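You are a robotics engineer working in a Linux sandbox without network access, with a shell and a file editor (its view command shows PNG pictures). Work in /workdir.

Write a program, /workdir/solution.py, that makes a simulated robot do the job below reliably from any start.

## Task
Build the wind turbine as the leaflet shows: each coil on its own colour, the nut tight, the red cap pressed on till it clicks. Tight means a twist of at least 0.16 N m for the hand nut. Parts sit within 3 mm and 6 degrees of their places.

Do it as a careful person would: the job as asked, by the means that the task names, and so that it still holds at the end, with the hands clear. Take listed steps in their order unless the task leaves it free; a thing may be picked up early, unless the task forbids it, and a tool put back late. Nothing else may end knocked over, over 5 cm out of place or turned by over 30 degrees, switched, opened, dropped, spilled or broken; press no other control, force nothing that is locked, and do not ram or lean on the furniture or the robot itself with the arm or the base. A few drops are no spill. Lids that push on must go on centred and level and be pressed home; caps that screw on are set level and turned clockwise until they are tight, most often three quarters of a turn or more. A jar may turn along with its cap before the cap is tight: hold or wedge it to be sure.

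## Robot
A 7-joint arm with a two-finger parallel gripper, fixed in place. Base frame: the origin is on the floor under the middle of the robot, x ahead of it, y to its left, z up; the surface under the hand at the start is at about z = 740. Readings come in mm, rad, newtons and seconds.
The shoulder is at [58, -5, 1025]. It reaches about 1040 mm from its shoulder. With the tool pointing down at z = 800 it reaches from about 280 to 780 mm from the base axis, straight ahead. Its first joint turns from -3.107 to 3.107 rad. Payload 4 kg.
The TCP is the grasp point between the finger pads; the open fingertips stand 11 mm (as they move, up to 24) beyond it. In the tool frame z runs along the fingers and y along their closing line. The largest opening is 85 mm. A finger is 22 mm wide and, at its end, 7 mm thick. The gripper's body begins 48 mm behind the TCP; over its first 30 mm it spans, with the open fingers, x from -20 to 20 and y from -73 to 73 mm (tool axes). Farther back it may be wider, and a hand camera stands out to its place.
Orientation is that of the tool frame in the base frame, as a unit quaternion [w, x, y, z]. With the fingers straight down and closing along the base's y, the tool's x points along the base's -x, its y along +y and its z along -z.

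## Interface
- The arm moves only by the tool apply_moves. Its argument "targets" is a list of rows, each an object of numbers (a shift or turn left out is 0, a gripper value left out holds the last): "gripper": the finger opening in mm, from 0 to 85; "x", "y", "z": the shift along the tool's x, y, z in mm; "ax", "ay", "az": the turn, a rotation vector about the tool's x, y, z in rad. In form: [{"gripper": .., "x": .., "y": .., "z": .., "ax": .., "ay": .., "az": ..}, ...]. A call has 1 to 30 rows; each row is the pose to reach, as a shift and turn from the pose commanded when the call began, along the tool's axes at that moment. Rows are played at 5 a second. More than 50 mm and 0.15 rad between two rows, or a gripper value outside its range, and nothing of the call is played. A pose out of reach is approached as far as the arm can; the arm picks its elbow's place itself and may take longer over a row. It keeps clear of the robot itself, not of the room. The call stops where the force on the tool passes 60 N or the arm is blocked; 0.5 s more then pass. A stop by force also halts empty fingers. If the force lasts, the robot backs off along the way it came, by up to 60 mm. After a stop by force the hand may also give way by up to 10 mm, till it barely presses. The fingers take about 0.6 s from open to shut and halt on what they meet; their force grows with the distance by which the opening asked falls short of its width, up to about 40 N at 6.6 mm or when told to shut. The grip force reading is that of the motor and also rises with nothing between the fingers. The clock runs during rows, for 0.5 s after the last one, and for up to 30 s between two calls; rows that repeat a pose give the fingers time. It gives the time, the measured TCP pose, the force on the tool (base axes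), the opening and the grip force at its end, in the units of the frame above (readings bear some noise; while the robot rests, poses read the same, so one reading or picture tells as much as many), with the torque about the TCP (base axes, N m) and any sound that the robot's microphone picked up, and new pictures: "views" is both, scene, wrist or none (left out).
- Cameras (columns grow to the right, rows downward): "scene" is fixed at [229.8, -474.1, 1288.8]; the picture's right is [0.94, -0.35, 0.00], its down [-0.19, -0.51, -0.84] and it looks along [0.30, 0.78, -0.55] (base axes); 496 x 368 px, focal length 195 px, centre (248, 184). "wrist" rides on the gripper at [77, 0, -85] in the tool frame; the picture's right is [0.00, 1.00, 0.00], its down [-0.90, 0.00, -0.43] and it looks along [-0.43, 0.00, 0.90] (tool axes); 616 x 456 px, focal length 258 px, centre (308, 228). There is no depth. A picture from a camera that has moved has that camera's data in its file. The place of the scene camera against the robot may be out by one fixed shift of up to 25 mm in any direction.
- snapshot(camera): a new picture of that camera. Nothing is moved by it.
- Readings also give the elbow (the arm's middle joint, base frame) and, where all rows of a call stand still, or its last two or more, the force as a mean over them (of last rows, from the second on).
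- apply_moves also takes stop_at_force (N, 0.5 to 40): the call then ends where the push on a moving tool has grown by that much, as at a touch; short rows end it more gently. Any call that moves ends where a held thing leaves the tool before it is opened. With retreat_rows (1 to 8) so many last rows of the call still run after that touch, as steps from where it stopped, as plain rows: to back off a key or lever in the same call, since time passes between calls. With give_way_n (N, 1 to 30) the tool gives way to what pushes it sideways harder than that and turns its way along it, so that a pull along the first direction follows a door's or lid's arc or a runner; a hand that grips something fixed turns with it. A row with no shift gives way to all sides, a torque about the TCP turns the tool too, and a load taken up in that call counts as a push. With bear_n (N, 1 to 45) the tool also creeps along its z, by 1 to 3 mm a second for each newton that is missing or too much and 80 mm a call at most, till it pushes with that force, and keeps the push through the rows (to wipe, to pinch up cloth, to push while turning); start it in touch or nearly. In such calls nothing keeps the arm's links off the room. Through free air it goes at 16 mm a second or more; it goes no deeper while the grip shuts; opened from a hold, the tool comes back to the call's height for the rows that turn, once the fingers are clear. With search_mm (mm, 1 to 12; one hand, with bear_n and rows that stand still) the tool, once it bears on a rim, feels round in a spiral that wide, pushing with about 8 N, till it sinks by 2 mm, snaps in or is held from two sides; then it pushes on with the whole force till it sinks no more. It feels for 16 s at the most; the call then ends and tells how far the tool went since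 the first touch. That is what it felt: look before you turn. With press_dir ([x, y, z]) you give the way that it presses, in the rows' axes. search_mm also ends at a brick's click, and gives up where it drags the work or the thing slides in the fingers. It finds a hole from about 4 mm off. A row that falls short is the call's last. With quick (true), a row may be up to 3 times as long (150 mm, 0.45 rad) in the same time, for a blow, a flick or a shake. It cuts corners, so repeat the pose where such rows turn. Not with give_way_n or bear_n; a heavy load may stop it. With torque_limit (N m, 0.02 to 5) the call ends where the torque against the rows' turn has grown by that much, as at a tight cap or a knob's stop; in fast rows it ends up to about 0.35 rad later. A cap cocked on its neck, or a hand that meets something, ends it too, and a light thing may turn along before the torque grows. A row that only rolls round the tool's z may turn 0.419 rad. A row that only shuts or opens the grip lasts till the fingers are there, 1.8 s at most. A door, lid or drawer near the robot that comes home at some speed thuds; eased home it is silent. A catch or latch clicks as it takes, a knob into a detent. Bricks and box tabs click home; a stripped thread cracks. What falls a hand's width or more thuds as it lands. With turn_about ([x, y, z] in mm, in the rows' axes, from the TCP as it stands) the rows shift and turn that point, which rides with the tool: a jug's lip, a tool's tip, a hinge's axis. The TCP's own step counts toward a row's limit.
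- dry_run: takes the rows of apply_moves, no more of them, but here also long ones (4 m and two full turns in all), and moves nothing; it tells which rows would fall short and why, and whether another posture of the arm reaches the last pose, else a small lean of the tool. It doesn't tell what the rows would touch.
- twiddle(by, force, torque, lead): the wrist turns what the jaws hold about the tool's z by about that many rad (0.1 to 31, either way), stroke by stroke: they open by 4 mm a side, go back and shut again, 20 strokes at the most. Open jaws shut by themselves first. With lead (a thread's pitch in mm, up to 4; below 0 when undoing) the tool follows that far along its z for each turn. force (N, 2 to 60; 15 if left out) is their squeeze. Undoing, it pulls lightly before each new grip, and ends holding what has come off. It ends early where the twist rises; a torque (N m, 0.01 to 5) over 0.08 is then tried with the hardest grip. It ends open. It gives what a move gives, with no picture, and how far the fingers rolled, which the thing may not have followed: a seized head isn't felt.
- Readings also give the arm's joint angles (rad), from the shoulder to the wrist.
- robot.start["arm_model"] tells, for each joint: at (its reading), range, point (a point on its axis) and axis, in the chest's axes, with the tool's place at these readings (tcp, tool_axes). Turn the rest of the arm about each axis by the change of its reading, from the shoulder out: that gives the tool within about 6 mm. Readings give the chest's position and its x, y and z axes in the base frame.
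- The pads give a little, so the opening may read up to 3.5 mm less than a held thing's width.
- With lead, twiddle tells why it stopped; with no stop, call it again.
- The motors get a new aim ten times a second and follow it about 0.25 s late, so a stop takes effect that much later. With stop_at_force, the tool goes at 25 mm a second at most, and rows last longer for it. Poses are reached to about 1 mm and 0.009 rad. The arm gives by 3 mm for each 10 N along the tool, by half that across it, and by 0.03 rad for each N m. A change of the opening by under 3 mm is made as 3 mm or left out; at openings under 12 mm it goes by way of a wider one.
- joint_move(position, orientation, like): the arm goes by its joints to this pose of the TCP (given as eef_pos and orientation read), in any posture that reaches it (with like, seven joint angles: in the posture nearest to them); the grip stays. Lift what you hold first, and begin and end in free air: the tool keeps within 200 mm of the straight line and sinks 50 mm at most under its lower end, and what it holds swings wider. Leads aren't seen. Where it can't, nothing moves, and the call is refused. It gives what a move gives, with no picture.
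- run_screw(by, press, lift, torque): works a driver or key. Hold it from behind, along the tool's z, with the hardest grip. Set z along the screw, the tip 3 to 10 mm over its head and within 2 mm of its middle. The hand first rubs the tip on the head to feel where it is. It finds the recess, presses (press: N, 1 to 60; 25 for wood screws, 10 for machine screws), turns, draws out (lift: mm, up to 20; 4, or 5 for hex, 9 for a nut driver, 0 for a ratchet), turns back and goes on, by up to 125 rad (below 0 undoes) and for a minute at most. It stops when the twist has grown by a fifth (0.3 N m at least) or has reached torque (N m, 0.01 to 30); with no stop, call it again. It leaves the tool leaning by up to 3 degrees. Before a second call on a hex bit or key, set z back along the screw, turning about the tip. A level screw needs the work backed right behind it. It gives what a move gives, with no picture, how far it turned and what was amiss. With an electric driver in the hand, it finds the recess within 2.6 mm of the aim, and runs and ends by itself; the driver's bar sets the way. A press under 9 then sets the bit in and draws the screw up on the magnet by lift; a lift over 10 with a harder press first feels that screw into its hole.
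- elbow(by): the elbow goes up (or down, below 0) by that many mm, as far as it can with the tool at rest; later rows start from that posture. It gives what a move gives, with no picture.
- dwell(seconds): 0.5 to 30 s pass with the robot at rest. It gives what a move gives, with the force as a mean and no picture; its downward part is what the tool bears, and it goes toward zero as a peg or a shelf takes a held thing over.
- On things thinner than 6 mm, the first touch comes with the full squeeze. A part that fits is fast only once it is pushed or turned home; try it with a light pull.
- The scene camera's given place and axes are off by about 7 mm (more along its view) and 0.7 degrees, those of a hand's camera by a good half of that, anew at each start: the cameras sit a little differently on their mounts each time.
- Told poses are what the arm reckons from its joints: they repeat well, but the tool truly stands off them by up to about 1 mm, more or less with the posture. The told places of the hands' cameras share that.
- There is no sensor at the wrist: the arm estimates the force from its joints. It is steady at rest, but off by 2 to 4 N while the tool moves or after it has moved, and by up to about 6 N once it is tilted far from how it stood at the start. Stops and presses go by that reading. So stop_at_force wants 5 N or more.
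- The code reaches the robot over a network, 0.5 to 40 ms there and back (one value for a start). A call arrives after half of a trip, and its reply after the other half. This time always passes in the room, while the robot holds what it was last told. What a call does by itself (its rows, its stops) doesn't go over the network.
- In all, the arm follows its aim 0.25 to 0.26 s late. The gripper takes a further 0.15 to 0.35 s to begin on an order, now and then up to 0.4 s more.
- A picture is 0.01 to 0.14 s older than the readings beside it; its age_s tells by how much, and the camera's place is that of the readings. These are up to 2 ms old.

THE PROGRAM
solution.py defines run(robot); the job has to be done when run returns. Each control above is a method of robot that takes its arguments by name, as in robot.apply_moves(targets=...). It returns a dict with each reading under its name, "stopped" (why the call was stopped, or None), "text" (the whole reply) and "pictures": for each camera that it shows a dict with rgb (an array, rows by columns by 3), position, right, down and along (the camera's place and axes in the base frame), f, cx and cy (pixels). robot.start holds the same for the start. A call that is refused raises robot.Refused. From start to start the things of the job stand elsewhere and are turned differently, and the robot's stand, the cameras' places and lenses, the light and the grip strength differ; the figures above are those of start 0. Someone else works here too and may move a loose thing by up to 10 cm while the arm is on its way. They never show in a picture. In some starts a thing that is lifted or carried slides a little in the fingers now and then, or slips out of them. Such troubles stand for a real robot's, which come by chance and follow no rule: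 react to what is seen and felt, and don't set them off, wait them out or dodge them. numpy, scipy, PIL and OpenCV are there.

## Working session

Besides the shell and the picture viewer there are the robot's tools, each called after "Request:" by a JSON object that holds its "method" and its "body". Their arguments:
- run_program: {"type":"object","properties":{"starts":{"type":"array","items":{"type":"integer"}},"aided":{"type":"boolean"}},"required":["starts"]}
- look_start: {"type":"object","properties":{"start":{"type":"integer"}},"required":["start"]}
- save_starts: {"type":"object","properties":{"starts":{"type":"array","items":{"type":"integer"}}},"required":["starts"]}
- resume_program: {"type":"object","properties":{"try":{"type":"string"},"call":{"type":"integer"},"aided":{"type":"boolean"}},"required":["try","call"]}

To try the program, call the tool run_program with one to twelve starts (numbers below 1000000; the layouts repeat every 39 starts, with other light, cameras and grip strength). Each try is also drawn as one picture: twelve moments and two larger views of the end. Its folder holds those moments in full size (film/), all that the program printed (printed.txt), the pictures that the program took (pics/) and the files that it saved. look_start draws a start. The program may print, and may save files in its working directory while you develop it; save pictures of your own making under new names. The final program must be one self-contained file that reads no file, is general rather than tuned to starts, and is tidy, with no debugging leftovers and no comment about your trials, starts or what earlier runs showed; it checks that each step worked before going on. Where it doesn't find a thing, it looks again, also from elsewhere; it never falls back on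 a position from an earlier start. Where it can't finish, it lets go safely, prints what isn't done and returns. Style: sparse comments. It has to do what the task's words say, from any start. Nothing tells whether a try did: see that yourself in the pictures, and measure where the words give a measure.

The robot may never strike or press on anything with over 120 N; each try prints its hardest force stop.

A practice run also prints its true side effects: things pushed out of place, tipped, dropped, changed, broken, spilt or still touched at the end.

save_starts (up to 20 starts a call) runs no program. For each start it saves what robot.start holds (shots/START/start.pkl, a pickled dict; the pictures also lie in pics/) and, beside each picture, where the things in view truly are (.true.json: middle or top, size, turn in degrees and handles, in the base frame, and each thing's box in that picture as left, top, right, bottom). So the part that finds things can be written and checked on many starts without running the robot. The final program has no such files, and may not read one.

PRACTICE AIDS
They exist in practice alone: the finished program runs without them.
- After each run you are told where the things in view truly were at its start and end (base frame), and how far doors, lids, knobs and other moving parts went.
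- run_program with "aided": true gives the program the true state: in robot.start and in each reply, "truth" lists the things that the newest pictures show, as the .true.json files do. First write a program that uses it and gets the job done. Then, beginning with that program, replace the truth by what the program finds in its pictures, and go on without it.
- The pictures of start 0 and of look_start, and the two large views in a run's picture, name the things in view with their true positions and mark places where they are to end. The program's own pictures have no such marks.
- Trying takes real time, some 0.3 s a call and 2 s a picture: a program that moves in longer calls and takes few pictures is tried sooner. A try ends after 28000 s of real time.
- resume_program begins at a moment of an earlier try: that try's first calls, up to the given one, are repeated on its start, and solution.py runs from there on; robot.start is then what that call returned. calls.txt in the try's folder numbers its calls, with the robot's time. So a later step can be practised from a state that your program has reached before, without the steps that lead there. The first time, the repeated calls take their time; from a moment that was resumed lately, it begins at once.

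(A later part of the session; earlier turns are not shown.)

View /workdir/v/a.png

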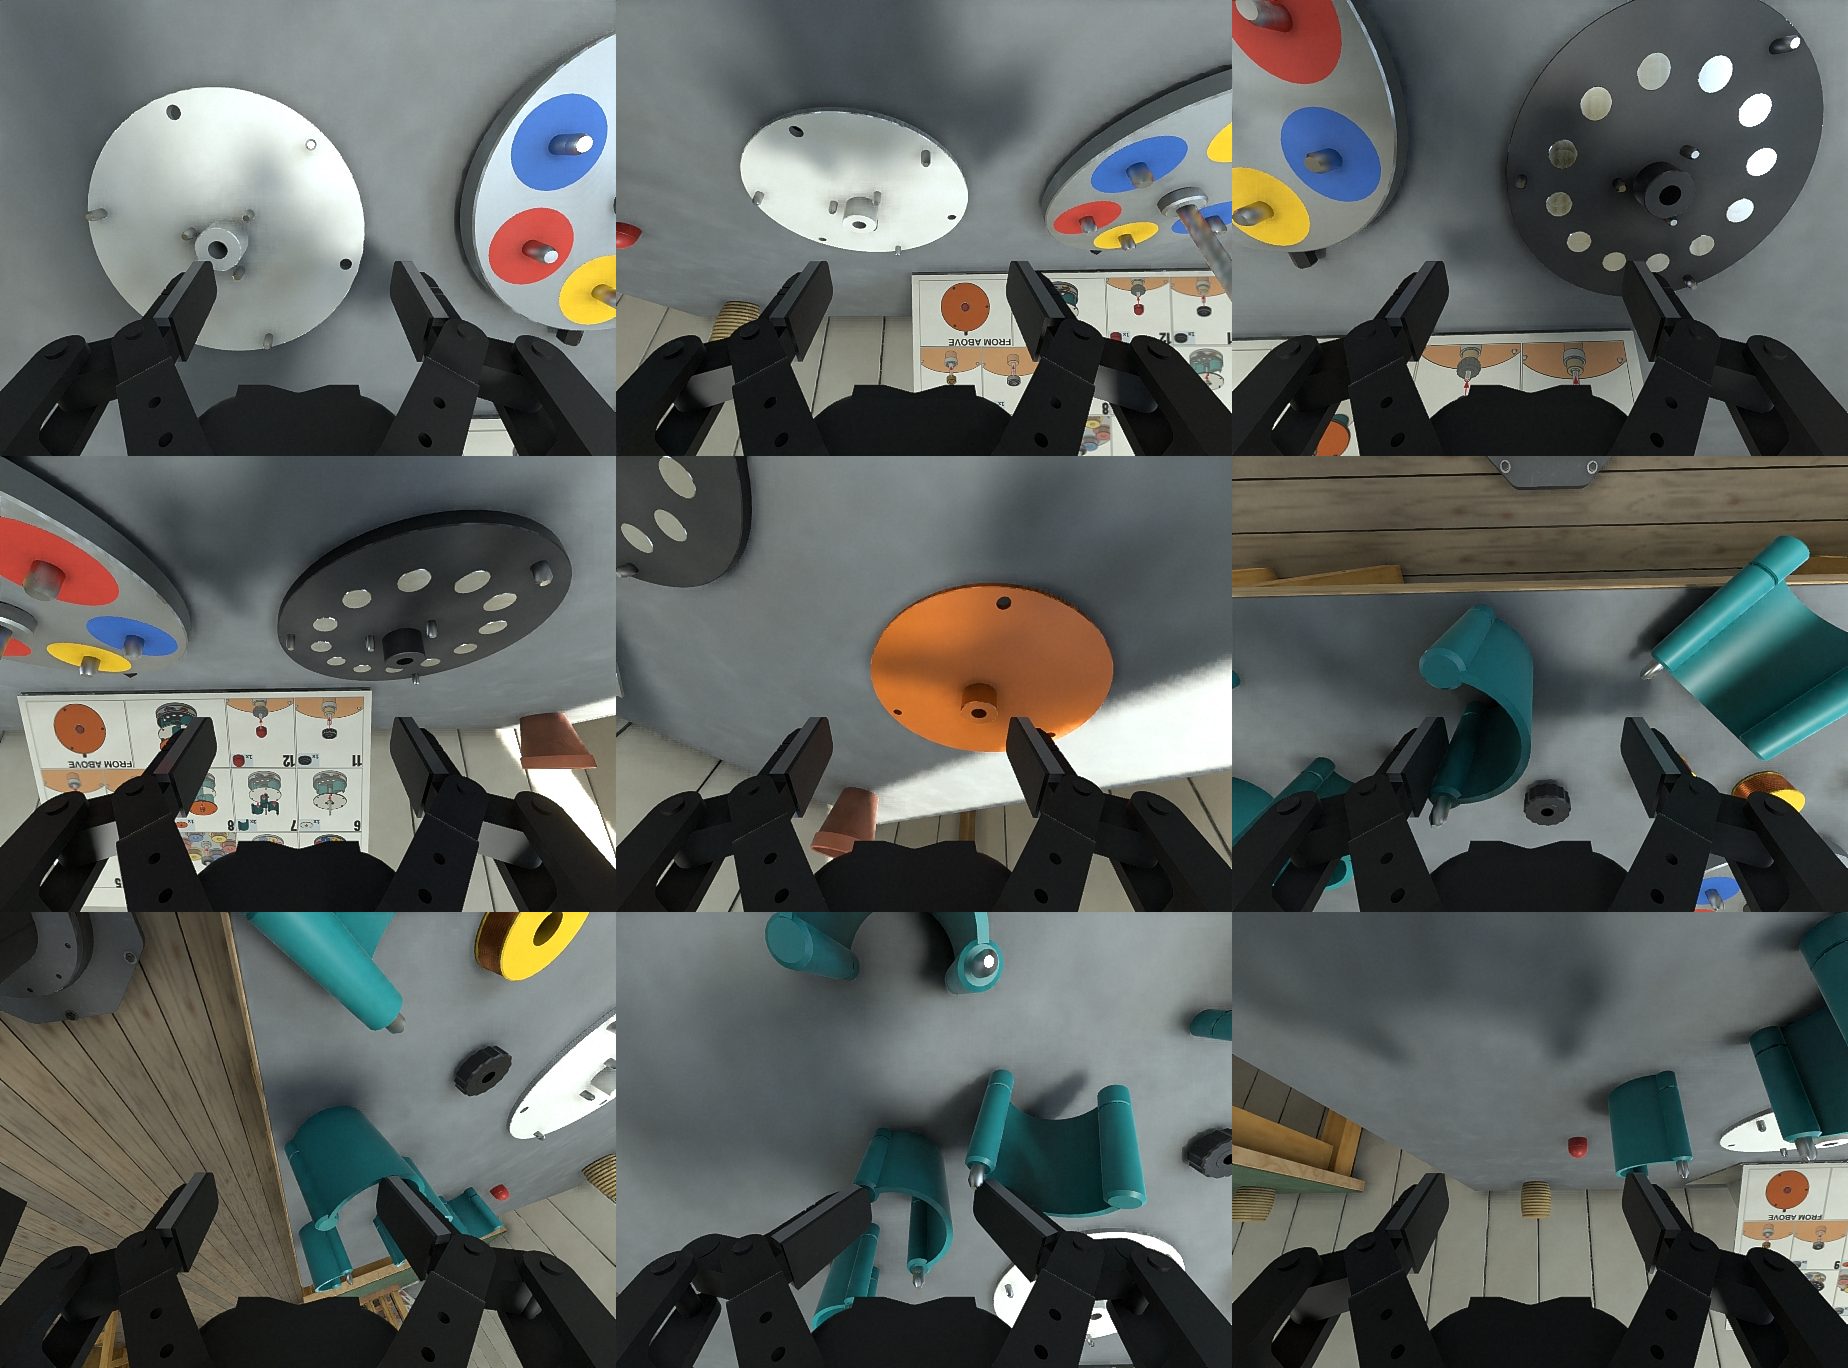

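```bash
cd /workdir
python - <<'E'
import pickle
L=pickle.load(open('runs/004_start0/log.pkl','rb'))
for i in (1,7,20,32): print(L[i]['text'],'\n',[k for k in L[i]],'\n')
for t in L[-1]['truth']: print(t)
E
```

```text
clock: 3.7
eef_pos: [662.0, -27.5, 1038.9]
orientation: [-0.08, -0.001, 0.997, -0.001]
ft_force: [0.3, 0.2, 1.5]
wrist_torque: [0.01, -0.05, -0.01]
grip_width: 85.1
grip_force: 0.1
joint angles: [-0.138, 1.035, -0.782, 0.298, 0.679, 2.044, 3.056]
elbow: [415.2, -56.9, 1243.1]
out of reach, approached as far as the arm can: row 8 (row 8: joint 6, 7 at its end (1 is at the shoulder); short by 7.0 mm and 0.0 rad)
joints allow a turn about the tool's z of: [6.109, 0.0]
chest position: [0.0, -0.0, 1024.8]
chest axes: [[1.0, 0.0, 0.0], [0.0, 1.0, 0.0], [0.0, 0.0, 1.0]] 
 ['stopped', 'text', 'clock', 'eef_pos', 'orientation', 'ft_force', 'wrist_torque', 'grip_width', 'grip_force', 'joint angles', 'elbow', 'out of reach, approached as far as the arm can', "joints allow a turn about the tool's z of", 'chest position', 'chest axes', 'truth', 'pictures'] 

clock: 16.9
eef_pos: [658.3, 300.7, 1038.3]
orientation: [0.017, -0.001, 1.0, 0.001]
ft_force: [1.4, -2.3, -0.2]
wrist_torque: [0.27, 0.11, -0.04]
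grip_width: 85.1
grip_force: 0.0
joint angles: [0.449, 1.108, -0.908, 0.079, 0.895, 1.953, 2.634]
elbow: [401.0, 155.0, 1217.0]
out of reach, approached as far as the arm can: row 9 (row 9: joint 4 at its end (1 is at the shoulder); short by 5.0 mm and 0.017 rad)
joints allow a turn about the tool's z of: [5.585, -0.349]
chest position: [0.0, -0.0, 1024.8]
chest axes: [[1.0, 0.0, 0.0], [0.0, 1.0, 0.0], [0.0, 0.0, 1.0]] 
 ['stopped', 'text', 'clock', 'eef_pos', 'orientation', 'ft_force', 'wrist_torque', 'grip_width', 'grip_force', 'joint angles', 'elbow', 'out of reach, approached as far as the arm can', "joints allow a turn about the tool's z of", 'chest position', 'chest axes', 'truth', 'pictures'] 

clock: 46.3
eef_pos: [373.7, -39.5, 796.8]
orientation: [0.251, 0.713, 0.653, -0.038]
ft_force: [-0.7, 5.7, 42.0]
wrist_torque: [0.26, -1.96, 0.25]
grip_width: 86.1
grip_force: 0.7
joint angles: [-2.262, -0.707, -2.292, 2.494, 0.476, -0.079, 0.785]
elbow: [224.0, 223.0, 1342.0]
joints allow a turn about the tool's z of: [5.76, -3.316]
chest position: [-0.6, 0.3, 1024.8]
chest axes: [[1.0, 0.0, 0.0006], [0.0, 1.0, -0.0002], [-0.0006, 0.0002, 1.0]] 
 ['stopped', 'text', 'clock', 'eef_pos', 'orientation', 'ft_force', 'wrist_torque', 'grip_width', 'grip_force', 'joint angles', 'elbow', "joints allow a turn about the tool's z of", 'chest position', 'chest axes', 'truth', 'pictures'] 

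clock: 69.1
eef_pos: [455.2, 32.6, 750.7]
orientation: [0.014, 0.011, 1.0, -0.001]
ft_force: [0.1, 0.4, 4.9]
wrist_torque: [-0.06, 0.3, -0.03]
grip_width: 85.8
grip_force: 1.2
joint angles: [-0.581, 1.035, -1.065, 2.033, 1.258, 0.92, 1.906]
elbow: [354.9, -204.0, 1244.1]
joints allow a turn about the tool's z of: [6.283, -1.222]
chest position: [-0.2, 0.2, 1024.9]
chest axes: [[1.0, 0.0, 0.0001], [0.0, 1.0, 0.0], [-0.0001, 0.0, 1.0]]
stops so far: 1, the hardest at 72 N
stopped in row 8: the force on the tool passed its limit at 72 N (the readings are from after the stop); the commanded pose is now the measured one 
 ['stopped', 'text', 'clock', 'eef_pos', 'orientation', 'ft_force', 'wrist_torque', 'grip_width', 'grip_force', 'joint angles', 'elbow', "joints allow a turn about the tool's z of", 'chest position', 'chest axes', 'stops so far', 'stopped in row 8', 'truth', 'pictures'] 

{'name': 'turbine base', 'centre': [717.0, 106.0, 864.0], 'size': [170.0, 184.0, 247.0], 'yaw': -91.0, 'tilt': 0, 'foot_top_z': [740.0, 987.0]}
{'name': 'red coil', 'centre': [494.0, 191.0, 748.0], 'size': [36.0, 36.0, 16.0], 'yaw': 74.0, 'tilt': 0, 'foot_top_z': [740.0, 756.0]}
{'name': 'yellow coil', 'centre': [488.0, 40.0, 748.0], 'size': [36.0, 36.0, 16.0], 'yaw': 64.0, 'tilt': 0, 'foot_top_z': [740.0, 756.0]}
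{'name': 'blue coil', 'centre': [521.0, 354.0, 748.0], 'size': [36.0, 36.0, 16.0], 'yaw': -26.0, 'tilt': 0, 'foot_top_z': [740.0, 756.0]}
{'name': 'red coil', 'centre': [417.0, 327.0, 748.0], 'size': [36.0, 36.0, 16.0], 'yaw': -100.0, 'tilt': 0, 'foot_top_z': [740.0, 756.0]}
{'name': 'yellow coil', 'centre': [508.0, 114.0, 748.0], 'size': [36.0, 36.0, 16.0], 'yaw': -76.0, 'tilt': 0, 'foot_top_z': [740.0, 756.0]}
{'name': 'magnet disc', 'centre': [685.0, 368.0, 753.0], 'size': [169.0, 169.0, 26.0], 'yaw': -92.0, 'tilt': 0, 'foot_top_z': [740.0, 766.0]}
{'name': 'wind scoop', 'centre': [397.0, 56.0, 757.0], 'size': [67.0, 36.0, 70.0], 'yaw': -141.0, 'tilt': 90, 'foot_top_z': [732.0, 782.0]}
{'name': 'wind scoop', 'centre': [480.0, -159.0, 757.0], 'size': [67.0, 36.0, 70.0], 'yaw': -151.0, 'tilt': 90, 'foot_top_z': [732.0, 782.0]}
{'name': 'wind scoop', 'centre': [396.0, -229.0, 775.0], 'size': [67.0, 36.0, 70.0], 'yaw': 82.0, 'tilt': 0, 'foot_top_z': [740.0, 810.0]}
{'name': 'wind scoop', 'centre': [409.0, -60.0, 775.0], 'size': [67.0, 36.0, 70.0], 'yaw': -11.0, 'tilt': 0, 'foot_top_z': [740.0, 810.0]}
{'name': 'wind scoop', 'centre': [605.0, -281.0, 775.0], 'size': [67.0, 36.0, 70.0], 'yaw': 173.0, 'tilt': 0, 'foot_top_z': [740.0, 810.0]}
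{'name': 'wind scoop', 'centre': [513.0, -228.0, 775.0], 'size': [67.0, 36.0, 70.0], 'yaw': 20.0, 'tilt': 0, 'foot_top_z': [740.0, 810.0]}
{'name': 'pegged disc', 'centre': [668.0, -76.0, 751.0], 'size': [169.0, 169.0, 23.0], 'yaw': -43.0, 'tilt': 0, 'foot_top_z': [740.0, 763.0]}
{'name': 'cover disc', 'centre': [658.0, 625.0, 751.0], 'size': [169.0, 169.0, 23.0], 'yaw': 162.0, 'tilt': 0, 'foot_top_z': [740.0, 763.0]}
{'name': 'hand nut', 'centre': [509.0, -35.0, 747.0], 'size': [31.0, 31.0, 14.0], 'yaw': -122.0, 'tilt': 0, 'foot_top_z': [740.0, 754.0]}
```

```bash
cd /workdir; cat > base1.py <<'E'
import numpy as np, pickle
from scipy.spatial.transform import Rotation as Rot
def rz(a): return Rot.from_rotvec([0,0,a]).as_matrix()
def ry(a): return Rot.from_rotvec([0,a,0]).as_matrix()
def qmat(q): return Rot.from_quat([q[1],q[2],q[3],q[0]]).as_matrix()
def att(yaw,lean=0): return rz(np.radians(yaw))@ry(np.radians(lean))@np.diag([1.,-1,-1])
CAM=np.array([77.,0,-85])
class Arm:
    def __init__(s,robot):
        s.r=robot; s.log=[]; s.take(robot.start)
    def take(s,l):
        s.last=l; s.log.append(l); s.p=np.array(l['eef_pos'],float); s.R=qmat(l['orientation']); return l
    def go(s,p,R=None,grip=None,step=40,views='none',hold=0,**kw):
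        p=np.array(p,float); R=s.R if R is None else R
        d=s.R.T@(p-s.p); rv=Rot.from_matrix(s.R.T@R).as_rotvec()
        n=int(max(1,np.ceil(np.linalg.norm(d)/step),np.ceil(np.linalg.norm(rv)/0.14)))
        rows=[]
        for i in list(range(1,n+1))+[n]*hold:
            t=i/n; r=dict(zip(('x','y','z','ax','ay','az'),map(float,np.r_[d*t,rv*t])))
            if grip is not None: r['gripper']=grip
            rows.append(r)
        s.take(s.r.apply_moves(targets=rows,views=views,**kw))
        print(len(s.log)-1,np.round(p,1),'err',np.round(s.p-p,1),np.round(Rot.from_matrix(s.R@R.T).as_rotvec(),3),s.last['ft_force'],s.last['grip_width'],s.last['stopped'],np.round(s.last['joint angles'],2))
        if 'out of reach' in s.last['text']: print(s.last['text'])
        return s.last
    def cam(s,c,R,**kw): return s.go(np.array(c)-R@CAM,R,views='wrist',hold=1,**kw)
    def save(s): pickle.dump(s.log,open('log.pkl','wb'))
    def home(s):
        q=Rot.from_matrix(att(0)).as_quat()
        s.take(s.r.joint_move(position=[420,0,1100],orientation=[q[3],*q[:3]],like=[0,0.2,0,1.5,0,1.4,0]))
        print(s.last['text'])
E
cat base1.py > solution.py; cat >> solution.py <<'E'
def run(robot):
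    a=Arm(robot)
    a.home()
    for yaw in (-20,25,70):
        a.go([320,-250,1110],att(yaw),views='scene',hold=1)
    a.go([320,-250,1110],att(70),views='both',grip=30,hold=5)
    a.go([320,-250,1110],att(-20),views='both',grip=0,hold=1)
    a.go([450,0,1080],att(0),grip=85)
    for d in ([.5,0,0],[1,0,0],[1,0,0],[1,0,0],[1,1,0],[1,1,0],[0,0,0],[0,0,0],[0,0,-10],[0,0,-10],[0,0,-20],[0,0,-30]):
        a.go(np.array([450,0,1080])+d,att(0))
    a.cam([520,-180,1150],att(0,-25))
    a.cam([520,150,1150],att(0,-25))
    a.cam([520,450,1150],att(30,-25))
    a.cam([658,625,950],att(45,-30))
    a.cam([685,368,920],att(30,-25))
    a.cam([470,300,900],att(30,-25))
    a.cam([450,150,920],att(0,-25))
    a.cam([450,0,960],att(0,-25))
    a.cam([450,-150,960],att(0,-25))
    a.cam([668,-76,960],att(0,-25))
    a.cam([668,-76,910],att(0,-25))
    a.cam([668,-76,960],att(0,-25))
    a.cam([650,-300,960],att(-20,-25))
    a.go([480,0,880],att(0),views='wrist',hold=1)
    for yaw in (-70,-140,-70,0,70,140):
        a.go([480,0,880],att(yaw),views='wrist',hold=1)
    a.go([480,0,900],att(140,30),views='wrist',hold=1)
    a.go([480,0,1040],att(70,0))
    a.go([480,150,1040],att(0,0))
    for yaw in (0,-70,-140):
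        a.go([620,150,1025],att(yaw),views='wrist',hold=1)
    a.go([590,110,1000],att(-140,35),views='wrist',hold=1)
    a.go([590,110,830],att(-140,35),views='both',hold=1)
    a.save()
E
```

```text
(no output)
```

Request:
{"method": "run_program", "body": {"starts": [0], "aided": true}}

```text
start 0: the program ran to its end; ended at 83 s after 47 calls; force stops 0; side effects: none; picture: runs/005_start0/film.png
truly, at the start (base frame, mm): turbine base middle [647.0, 150.0, 864.0], turned -90.0 degrees; red coil middle [494.0, 191.0, 748.0], turned 74.0 degrees; yellow coil middle [488.0, 40.0, 748.0], turned 64.0 degrees; blue coil middle [521.0, 354.0, 748.0], turned -26.0 degrees; red coil middle [417.0, 327.0, 748.0], turned -100.0 degrees; yellow coil middle [508.0, 114.0, 748.0], turned -76.0 degrees; blue coil middle [549.0, 424.0, 748.0], turned 11.0 degrees; ball bearing middle [429.0, 102.0, 746.0], turned -163.0 degrees; magnet disc middle [685.0, 368.0, 753.0], turned -92.0 degrees; wind scoop middle [413.0, 28.0, 775.0], turned -102.0 degrees; wind scoop middle [483.0, -151.0, 775.0], turned -83.0 degrees; wind scoop middle [396.0, -229.0, 775.0], turned 82.0 degrees; wind scoop middle [411.0, -59.0, 775.0], turned -10.0 degrees; wind scoop middle [605.0, -281.0, 775.0], turned 173.0 degrees; wind scoop middle [506.0, -246.0, 775.0], turned 24.0 degrees; pegged disc middle [668.0, -76.0, 751.0], turned -43.0 degrees
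truly, at the end (base frame, mm): turbine base middle [647.0, 150.0, 864.0], turned -90.0 degrees; red coil middle [494.0, 191.0, 748.0], turned 74.0 degrees; yellow coil middle [488.0, 40.0, 748.0], turned 64.0 degrees; blue coil middle [521.0, 354.0, 748.0], turned -26.0 degrees; red coil middle [417.0, 327.0, 748.0], turned -100.0 degrees; yellow coil middle [508.0, 114.0, 748.0], turned -76.0 degrees; blue coil middle [549.0, 424.0, 748.0], turned 11.0 degrees; ball bearing middle [429.0, 102.0, 746.0], turned -163.0 degrees; magnet disc middle [685.0, 368.0, 753.0], turned -92.0 degrees; wind scoop middle [413.0, 28.0, 775.0], turned -102.0 degrees; wind scoop middle [483.0, -151.0, 775.0], turned -83.0 degrees; wind scoop middle [396.0, -229.0, 775.0], turned 82.0 degrees; wind scoop middle [411.0, -59.0, 775.0], turned -10.0 degrees; wind scoop middle [605.0, -281.0, 775.0], turned 173.0 degrees; wind scoop middle [506.0, -246.0, 775.0], turned 24.0 degrees; pegged disc middle [668.0, -76.0, 751.0], turned -43.0 degrees
, 0.974, 1.789, -2.047, -3.058]
elbow: [355.0, 247.9, 1194.9]
out of reach, approached as far as the arm can: row 3 (row 3: joint 6, 7 at its end (1 is at the shoulder); short by 1.0 mm and 0.122 rad)
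joints allow a turn about the tool's z of: [0.0, -6.283]
chest position: [0.0, -0.0, 1024.8]
chest axes: [[1.0, 0.0, 0.0], [0.0, 1.0, 0.0], [0.0, 0.0, 1.0]]
45 [ 620.  150. 1025.] err [-1.1 -1.2 -0.9] [-3.000e-03  1.000e-03  2.159e+00] [0.0, -1.2, 1.0] 85.1 None [ 0.74  1.14  1.88  0.98  1.79 -2.05 -3.06]
clock: 81.5
eef_pos: [618.9, 148.8, 1024.1]
orientation: [0.001, 0.99, -0.142, 0.001]
ft_force: [0.0, -1.2, 1.0]
wrist_torque: [0.1, 0.06, -0.07]
grip_width: 85.1
grip_force: 0.0
joint angles: [0.737, 1.141, 1.876, 0.977, 1.792, -2.047, -3.063]
elbow: [355.0, 247.9, 1194.9]
out of reach, approached as far as the arm can: row 1 (row 1: joint 6, 7 at its end (1 is at the shoulder); short by 1.0 mm and 0.122 rad)
joints allow a turn about the tool's z of: [0.0, -6.283]
chest position: [0.0, -0.0, 1024.8]
chest axes: [[1.0, 0.0, 0.0], [0.0, 1.0, 0.0], [0.0, 0.0, 1.0]]
46 [ 590.  110. 1000.] err [27.6 37.8 23.4] [-0.727 -0.157  2.069] [1.0, 0.8, 0.7] 85.1 None [ 0.74  1.14  1.88  1.    1.79 -2.04 -3.06]
clock: 82.4
eef_pos: [617.6, 147.8, 1023.4]
orientation: [-0.003, 0.989, -0.146, 0.001]
ft_force: [1.0, 0.8, 0.7]
wrist_torque: [-0.06, 0.05, 0.01]
grip_width: 85.1
grip_force: 0.1
joint angles: [0.74, 1.141, 1.876, 0.997, 1.791, -2.044, -3.06]
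elbow: [353.1, 250.0, 1195.0]
out of reach, approached as far as the arm can: row 1 (row 1: joint 6, 7 at its end (1 is at the shoulder); short by 2.0 mm and 0.122 rad)
joints allow a turn about the tool's z of: [0.0, -6.283]
chest position: [0.0, -0.0, 1024.8]
chest axes: [[1.0, 0.0, 0.0], [0.0, 1.0, 0.0], [0.0, 0.0, 1.0]]
47 [590. 110. 830.] err [ 26.3  36.4 191.5] [-0.726 -0.16   2.048] [0.7, 0.1, -0.5] 85.1 None [ 0.74  1.14  1.88  1.02  1.79 -2.04 -3.06]
clock: 83.1
eef_pos: [616.3, 146.4, 1021.5]
orientation: [-0.007, 0.988, -0.155, 0.003]
ft_force: [0.7, 0.1, -0.5]
wrist_torque: [0.06, 0.07, -0.03]
grip_width: 85.1
grip_force: 0.0
joint angles: [0.745, 1.141, 1.878, 1.019, 1.791, -2.039, -3.061]
elbow: [353.0, 251.1, 1194.0]
out of reach, approached as far as the arm can: row 1 (row 1: joint 6, 7 at its end (1 is at the shoulder); short by 10.0 mm and 0.122 rad)
joints allow a turn about the tool's z of: [0.0, -6.283]
chest position: [0.0, -0.0, 1024.8]
chest axes: [[1.0, 0.0, 0.0], [0.0, 1.0, 0.0], [0.0, 0.0, 1.0]]
```

```bash
cd /workdir; head -12 runs/005_start0/printed.txt | grep -E "joint|clock"; grep -E "^[0-9]+ " runs/005_start0/printed.txt | head -43| tr -s ' ' | cut -c1-200; python - <<'E'
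from PIL import Image
import pickle
L=pickle.load(open('runs/005_start0/log.pkl','rb'))
ims=[Image.fromarray(l['pictures']['scene']['rgb']) for l in L[1:] if 'scene' in l['pictures']]
M=Image.new('RGB',(1500,720))
for i,k in enumerate((0,2,4)): M.paste(ims[k].crop((148,0,348,288)).resize((500,720),Image.LANCZOS),(i*500,0))
M.save('v/a.png')
E
```

```text
clock: 7.6
joint angles: [-0.086, 0.115, -0.093, 1.562, 0.009, 1.464, -0.005]
2 [ 320. -250. 1110.] err [-0.6 0. 0.4] [-0.004 0.003 -0.001] [1.6, 0.5, 0.3] 85.1 None [-0.52 0.11 0.28 1.54 -0.03 1.5 0.45]
3 [ 320. -250. 1110.] err [ 0.3 0.1 -0.4] [ 0.003 -0.003 0.001] [1.8, -0.5, 0.5] 85.1 None [-0.57 0.11 0.23 1.54 -0.03 1.5 1.24]
4 [ 320. -250. 1110.] err [ 0. -0.3 0.1] [-0. 0.007 -0.002] [0.7, -0.1, 0.0] 85.1 None [-0.62 0.11 0.17 1.53 -0.01 1.5 2.01]
5 [ 320. -250. 1110.] err [-0.1 -0.1 0. ] [-0.005 -0.006 0.001] [1.5, 0.9, -0.4] 30.1 None [-0.62 0.1 0.17 1.54 -0.02 1.49 2.01]
6 [ 320. -250. 1110.] err [ 0.3 -0.2 0.3] [ 0.006 -0.001 -0.005] [-0.4, 0.3, 0.2] 0.0 None [-0.52 0.11 0.29 1.54 -0.04 1.5 0.46]
7 [ 450. 0. 1080.] err [-0.8 -0.3 -0.6] [-0.004 0.004 0.004] [0.6, -0.1, -0.5] 85.1 None [-0.04 0.19 -0.05 1.53 0.01 1.42 -0.01]
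8 [ 450.5 0. 1080. ] err [-0.4 1.4 -1.1] [0.004 0.002 0.004] [1.6, -0.9, 0.2] 85.1 None [-0.04 0.19 -0.05 1.54 0.01 1.41 -0. ]
9 [ 451. 0. 1080.] err [ 0.4 -0.1 0.1] [ 0. -0.006 -0.006] [0.6, -0.3, 0.3] 85.1 None [-0.05 0.19 -0.05 1.54 0.01 1.41 -0.01]
10 [ 451. 0. 1080.] err [-0.7 -0.3 0.6] [-0.006 0.006 0.004] [0.9, -0.6, 0.1] 85.1 None [-0.04 0.2 -0.05 1.53 0.02 1.42 -0.01]
11 [ 451. 0. 1080.] err [ 0.9 -0.1 -0.4] [ 0.004 0.002 -0.006] [1.4, -1.4, 0.1] 85.1 None [-0.05 0.2 -0.05 1.53 0.01 1.42 -0.01]
12 [4.51e+02 1.00e+00 1.08e+03] err [-0.3 0.4 0.9] [ 0. -0.008 0.004] [0.8, 0.0, 0.4] 85.1 None [-0.04 0.19 -0.05 1.54 0.01 1.41 -0.01]
13 [4.51e+02 1.00e+00 1.08e+03] err [-0.5 -0.2 -0.4] [0.004 0.002 0.004] [1.1, -1.1, -0.8] 85.1 None [-0.05 0.19 -0.05 1.53 0.01 1.42 -0. ]
14 [ 450. 0. 1080.] err [ 0. 0.2 -0.5] [-0.006 0.006 -0.006] [0.2, 0.4, -0.6] 85.1 None [-0.04 0.2 -0.05 1.53 0.02 1.42 -0.02]
15 [ 450. 0. 1080.] err [0.4 0.1 0.6] [ 0. -0.008 0.004] [1.3, -1.4, -0.1] 85.1 None [-0.05 0.19 -0.05 1.54 0.01 1.41 -0. ]
16 [ 450. 0. 1070.] err [-0.4 -0.1 -0.2] [ 0.004 0.004 -0.008] [0.4, 0.0, 0.4] 85.1 None [-0.05 0.2 -0.05 1.56 0.01 1.39 -0.01]
17 [ 450. 0. 1070.] err [ 0.1 -0.2 -0.1] [ 0.002 -0.004 0.004] [0.2, -1.4, 0.4] 85.1 None [-0.05 0.19 -0.05 1.57 0.01 1.38 -0. ]
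18 [ 450. 0. 1060.] err [0.5 0.2 0.2] [-0.006 0.006 0.004] [0.9, 0.0, 2.1] 85.1 None [-0.04 0.21 -0.05 1.58 0.02 1.36 -0.01]
19 [ 450. 0. 1050.] err [-0.4 -0.4 -0.2] [ 0. -0.006 -0.006] [1.8, 0.7, -0.1] 85.1 None [-0.05 0.2 -0.05 1.62 0.01 1.32 -0.01]
20 [ 486.1 -180. 1040.4] err [ 1.2 0.2 -0.4] [-0.001 0.005 0.006] [-0.9, 1.7, 0.7] 85.1 None [-0.46 0.14 0.1 1.83 -0.32 0.83 0.74]
21 [ 486.1 150. 1040.4] err [-0. 0.2 1.5] [0.004 0.001 0.001] [0.9, -1.2, -1.1] 85.1 None [ 0.2 0.11 -0.29 1.86 0.32 0.81 -0.66]
22 [ 490.7 433.1 1040.4] err [ 1. 0.2 -1.1] [-0. -0.004 -0.004] [0.3, 0.4, 0.4] 85.1 None [ 0.56 0.5 -0.48 1.38 0.49 0.95 -0.64]
23 [640.9 607.9 837.9] err [0.4 0. 1.3] [ 0.003 -0. -0.003] [-0.8, 0.4, -0.4] 85.1 None [ 0.67 1.2 -0.5 0.69 0.62 0.82 -0.28]
24 [655.7 351.1 810.4] err [ 0.2 -0.1 -0.5] [-0.002 -0.001 0.009] [1.1, 1.2, 1.0] 85.1 None [ 0.33 0.92 -0.38 1.4 0.63 0.49 -0.48]
25 [440.7 283.1 790.4] err [0.1 1. 1.4] [-0.001 -0. -0.004] [0.9, 0.0, 0.1] 85.1 None [ 0.87 0.62 0.25 2.2 0.63 -0.12 -0.82]
26 [416.1 150. 810.4] err [-0.2 0.7 -0.3] [ 0.001 0.001 -0.004] [0.7, 0.1, 0.1] 85.1 None [ 1. 0.53 0.56 2.43 0.35 -0.14 -0.92]
27 [416.1 0. 850.4] err [ 0.8 -0.8 0.6] [-0. -0.001 0.002] [2.0, 0.3, 0.1] 85.1 None [ 0.28 0.3 0.36 2.52 0.91 -0.15 -0.89]
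28 [ 416.1 -150. 850.4] err [-0.7 0.5 -0.9] [-0. 0.001 0.002] [0.5, -0.2, -0.5] 85.1 None [-0.35 0.36 0.3 2.39 1.68 -0.36 -1.13]
29 [634.1 -76. 850.4] err [ 0.6 -1.2 0.1] [-0. -0.001 0.002] [0.3, 2.2, -1.6] 85.1 None [ 0.19 0.66 0.55 1.82 2.14 -0.48 -2.1 ]
30 [634.1 -76. 800.4] err [-1. 0. -0.1] [-0.001 0.005 -0.006] [0.8, 0.2, 0.3] 85.1 None [ 0.09 0.74 0.38 1.85 2. -0.35 -1.96]
31 [634.1 -76. 850.4] err [0.6 0.4 0.7] [-0.002 -0.001 0.002] [1.5, 0.4, -0.8] 85.1 None [ 0.19 0.66 0.54 1.82 2.14 -0.48 -2.1 ]
32 [ 618.2 -288.4 850.4] err [ 0.4 0.4 -1.2] [ 0.003 -0. -0. ] [-0.2, -0.6, -0.4] 85.1 None [-0.12 0.77 0.65 1.65 2.12 -0.61 -2.17]
33 [480. 0. 880.] err [-0.7 -0.5 0.8] [ 0.002 -0.004 0.002] [0.5, 0.4, -0.3] 85.1 None [ 0.58 0.57 0.86 1.87 2.61 -0.94 -2.62]
34 [480. 0. 880.] err [ 0.6 -0.3 -0.5] [0.001 0.004 0.071] [-0.1, -0.5, -0.3] 85.1 None [ 0.72 1.5 2.1 1.87 1.82 -2.05 -3.06]
35 [480. 0. 880.] err [-0.7 -0.7 -0.3] [0.003 0.003 1.283] [2.0, -0.3, 0.0] 85.1 None [ 0.72 1.5 2.1 1.87 1.82 -2.05 -3.06]
36 [480. 0. 880.] err [-1.3 -1.8 -0.5] [0.001 0.004 0.061] [1.7, 0.5, -1.1] 85.1 None [ 0.72 1.5 2.1 1.87 1.83 -2.05 -3.06]
37 [480. 0. 880.] err [-0.4 0.5 -0.1] [ 0.002 -0.004 -0.002] [0.9, -0.3, 1.6] 85.1 None [ 0.82 1.19 1.78 1.88 1.99 -1.64 -2.03]
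38 [480. 0. 880.] err [-0.4 -0.5 -0.4] [ 0.003 -0. 0.001] [2.0, -0.4, -1.0] 85.1 None [ 0.83 1.03 1.61 1.88 2.09 -1.45 -0.9 ]
39 [480. 0. 880.] err [0.8 0.4 0. ] [-0.001 -0.002 -0.002] [0.5, -0.6, -0.2] 85.1 None [ 0.81 0.86 1.39 1.87 2.24 -1.24 0.18]
40 [480. 0. 900.] err [-1.1 -0.3 0.5] [-0.005 -0. -0.001] [-0.8, 0.0, -0.4] 85.1 None [ 1.29 0.91 1.64 2.22 2.04 -0.71 0.22]
41 [ 480. 0. 1040.] err [ 0.9 0.1 -0.3] [-0.001 0.002 0.008] [2.0, -1.4, 0.9] 85.1 None [ 0.86 0.86 1.83 1.57 2.3 -1.76 -1.03]
42 [ 480. 150. 1040.] err [0.9 0.1 0.5] [ 0.004 -0.002 -0.006] [-0.2, -0.8, -1.3] 85.1 None [ 1.14 0.9 1.81 1.49 2.24 -1.81 -2.63]
43 [ 620. 150. 1025.] err [-0.1 -0.1 -0.4] [-0.004 0.002 0.004] [1.1, 0.4, 0.4] 85.1 None [ 0.75 1.01 1.57 0.97 2.06 -1.88 -2.84]
44 [ 620. 150. 1025.] err [-0.6 -0.6 -0.6] [-0.003 -0.001 0.945] [0.9, -0.2, 1.3] 85.1 None [ 0.74 1.14 1.88 0.97 1.79 -2.05 -3.06]
```

View /workdir/v/a.png

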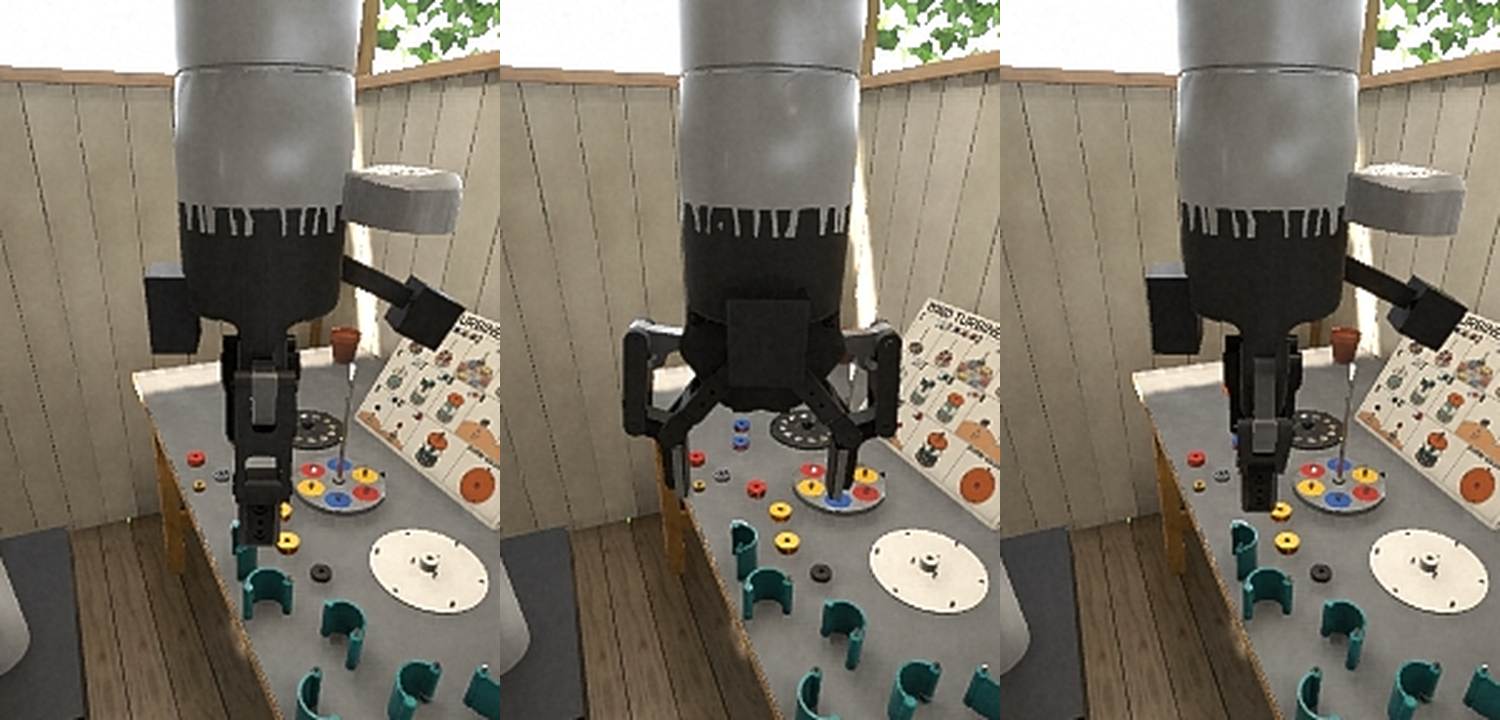

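```bash
cd /workdir; python - <<'E'
from PIL import Image
import pickle, numpy as np
from base1 import *
np.set_printoptions(suppress=True,precision=4)
L=pickle.load(open('runs/005_start0/log.pkl','rb'))
def bp(l,X,Y,n,d):
    c=l['pictures']['scene']; u=148+X/2.5; v=Y/2.5
    r=c['along']+c['right']*(u-c['cx'])/c['f']+c['down']*(v-c['cy'])/c['f']
    R=qmat(l['orientation']); o=R.T@(c['position']-l['eef_pos']); r=R.T@r
    return np.round(o+r*(d-o[n])/r[n],0)
for nm,X,Y,d in [('box tl',146,277,-18),('box bl',151,353,-18),('box br',197,353,-18),('body l',180,215,0),('body r',343,215,0),('body low l',190,305,0),('body low r',338,305,0),('wrist l',176,120,0),('wrist r',352,120,0),('vm tr',461,178,0),('vm br',455,233,-30),('cam r',466,310,-12),('cam b',437,348,-12),('cam l',386,323,-12),('cam t',415,277,12),('tip l',243,545,-46),('tip r',279,545,-46)]:
    print(nm,bp(L[2],X,Y,1,-d))
for nm,X,Y,d in [('box tl',727,301,-55),('box br',808,386,-55),('tip',680,497,0),('tip',842,503,0),('kn',623,330,-10),('kn',900,330,-10)]:
    print(nm,bp(L[4],X-500,Y,0,d))
for l in L:
    if 'wrist' in l['pictures']:
        c=l['pictures']['wrist']; R=qmat(l['orientation']); C=np.c_[c['right'],c['down'],c['along']]
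        print(np.round(C.T@(l['eef_pos']-c['position']),2),R.T@c['along'],R.T@c['right'])
idx=[20,21,22,23,24,25,26,27,30]
M=Image.new('RGB',(616*3,456*3))
for i,k in enumerate(idx): M.paste(Image.fromarray(L[k]['pictures']['wrist']['rgb']),(i%3*616,i//3*456))
M.save('v/a.png')
E
```

```text
box tl [ -50.   18. -128.]
box bl [-52.  18. -94.]
box br [-30.  18. -93.]
body l [ -36.   -0. -151.]
body r [  37.    0. -151.]
body low l [ -34.    0. -111.]
body low r [  39.    0. -111.]
wrist l [ -35.    0. -186.]
wrist r [  37.   -0. -186.]
vm tr [  87.    0. -165.]
vm br [  77.   30. -148.]
cam r [  97.   12. -112.]
cam b [ 87.  12. -93.]
cam l [  60.   12. -106.]
cam t [  78.  -12. -122.]
tip l [-9. 46.  4.]
tip r [11. 46.  5.]
box tl [ -55.  -15. -128.]
box br [-55.  18. -93.]
tip [  0. -48.   7.]
tip [-0. 53. 12.]
kn [ -10.  -67. -102.]
kn [ -10.   67. -103.]
[  0.39  32.64 108.84] [-0.4303  0.0004  0.9027] [-0.0007  1.     -0.0007]
[ -0.65  32.98 109.27] [-0.4305 -0.0008  0.9026] [-0.0011  1.      0.0003]
[ -0.12  33.81 109.54] [-0.4297  0.0005  0.903 ] [0.0018 1.     0.0003]
[ -0.32  33.51 109.27] [-0.4304 -0.0002  0.9026] [-0.0001  1.      0.0001]
[ -0.01  33.66 109.3 ] [-0.4298  0.001   0.903 ] [ 0.0003  1.     -0.001 ]
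[ -0.56  33.46 109.26] [-0.43   -0.0009  0.9029] [-0.0008  1.      0.0006]
[ -0.34  33.01 109.09] [-0.4307  0.0011  0.9024] [ 0.0011  1.     -0.0006]
[ -0.49  33.08 109.36] [-0.4293 -0.0002  0.9032] [-0.0016  1.     -0.0005]
[ -0.53  32.87 108.99] [-0.4299  0.0005  0.9029] [ 0.0001  1.     -0.0006]
[ -0.34  33.57 109.23] [-0.4305 -0.0006  0.9026] [0.0005 1.     0.0008]
[ -0.39  33.33 108.87] [-0.431  -0.0012  0.9024] [-0.0001  1.      0.0014]
[ -0.6   33.44 109.4 ] [-0.4295 -0.0011  0.9031] [-0.0003  1.      0.0011]
[ -0.56  33.32 109.28] [-0.4311 -0.0006  0.9024] [-0.0002  1.      0.0005]
[ -0.23  33.33 108.76] [-0.4303 -0.0009  0.9027] [-0.0011  1.      0.0005]
[ -0.64  33.33 108.98] [-0.4284  0.0001  0.9036] [0.0005 1.     0.0001]
[ -0.16  33.7  109.25] [-0.4286 -0.0012  0.9035] [0.     1.     0.0014]
[ -0.24  33.35 109.29] [-0.4304 -0.0003  0.9027] [-0.0007  1.     -0.0001]
[  0.14  33.28 109.64] [-0.4299 -0.0009  0.9029] [-0.0007  1.0001  0.0007]
[  0.38  33.65 109.44] [-0.4295 -0.0011  0.9031] [0.0001 1.     0.0013]
[  0.24  33.6  109.65] [-0.4296 -0.0007  0.9031] [-0.0005  1.      0.0007]
[ -0.42  33.64 109.25] [-0.4309  0.0003  0.9024] [ 0.0006  1.     -0.    ]
[ -0.48  32.94 109.13] [-0.4298  0.0016  0.9029] [ 0.0008  1.0001 -0.0013]
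[ -0.03  32.51 109.35] [-0.4312 -0.0003  0.9022] [0.0001 1.     0.0004]
[ -0.07  32.76 108.85] [-0.4303  0.0014  0.9027] [-0.0003  1.     -0.0017]
[ -0.35  33.42 109.23] [-0.4288 -0.0007  0.9034] [-0.0008  1.      0.0004]
[ -0.25  33.65 109.43] [-0.43    0.0009  0.9028] [ 0.0012  1.     -0.0004]
[ -0.29  33.63 109.36] [-0.4306  0.0004  0.9025] [ 0.0004  1.     -0.0003]
[ -0.14  33.51 109.24] [-0.4288 -0.001   0.9035] [-0.0003  1.      0.0011]
[  0.15  33.46 109.23] [-0.43   -0.0015  0.9028] [0.0004 0.9999 0.0018]
```

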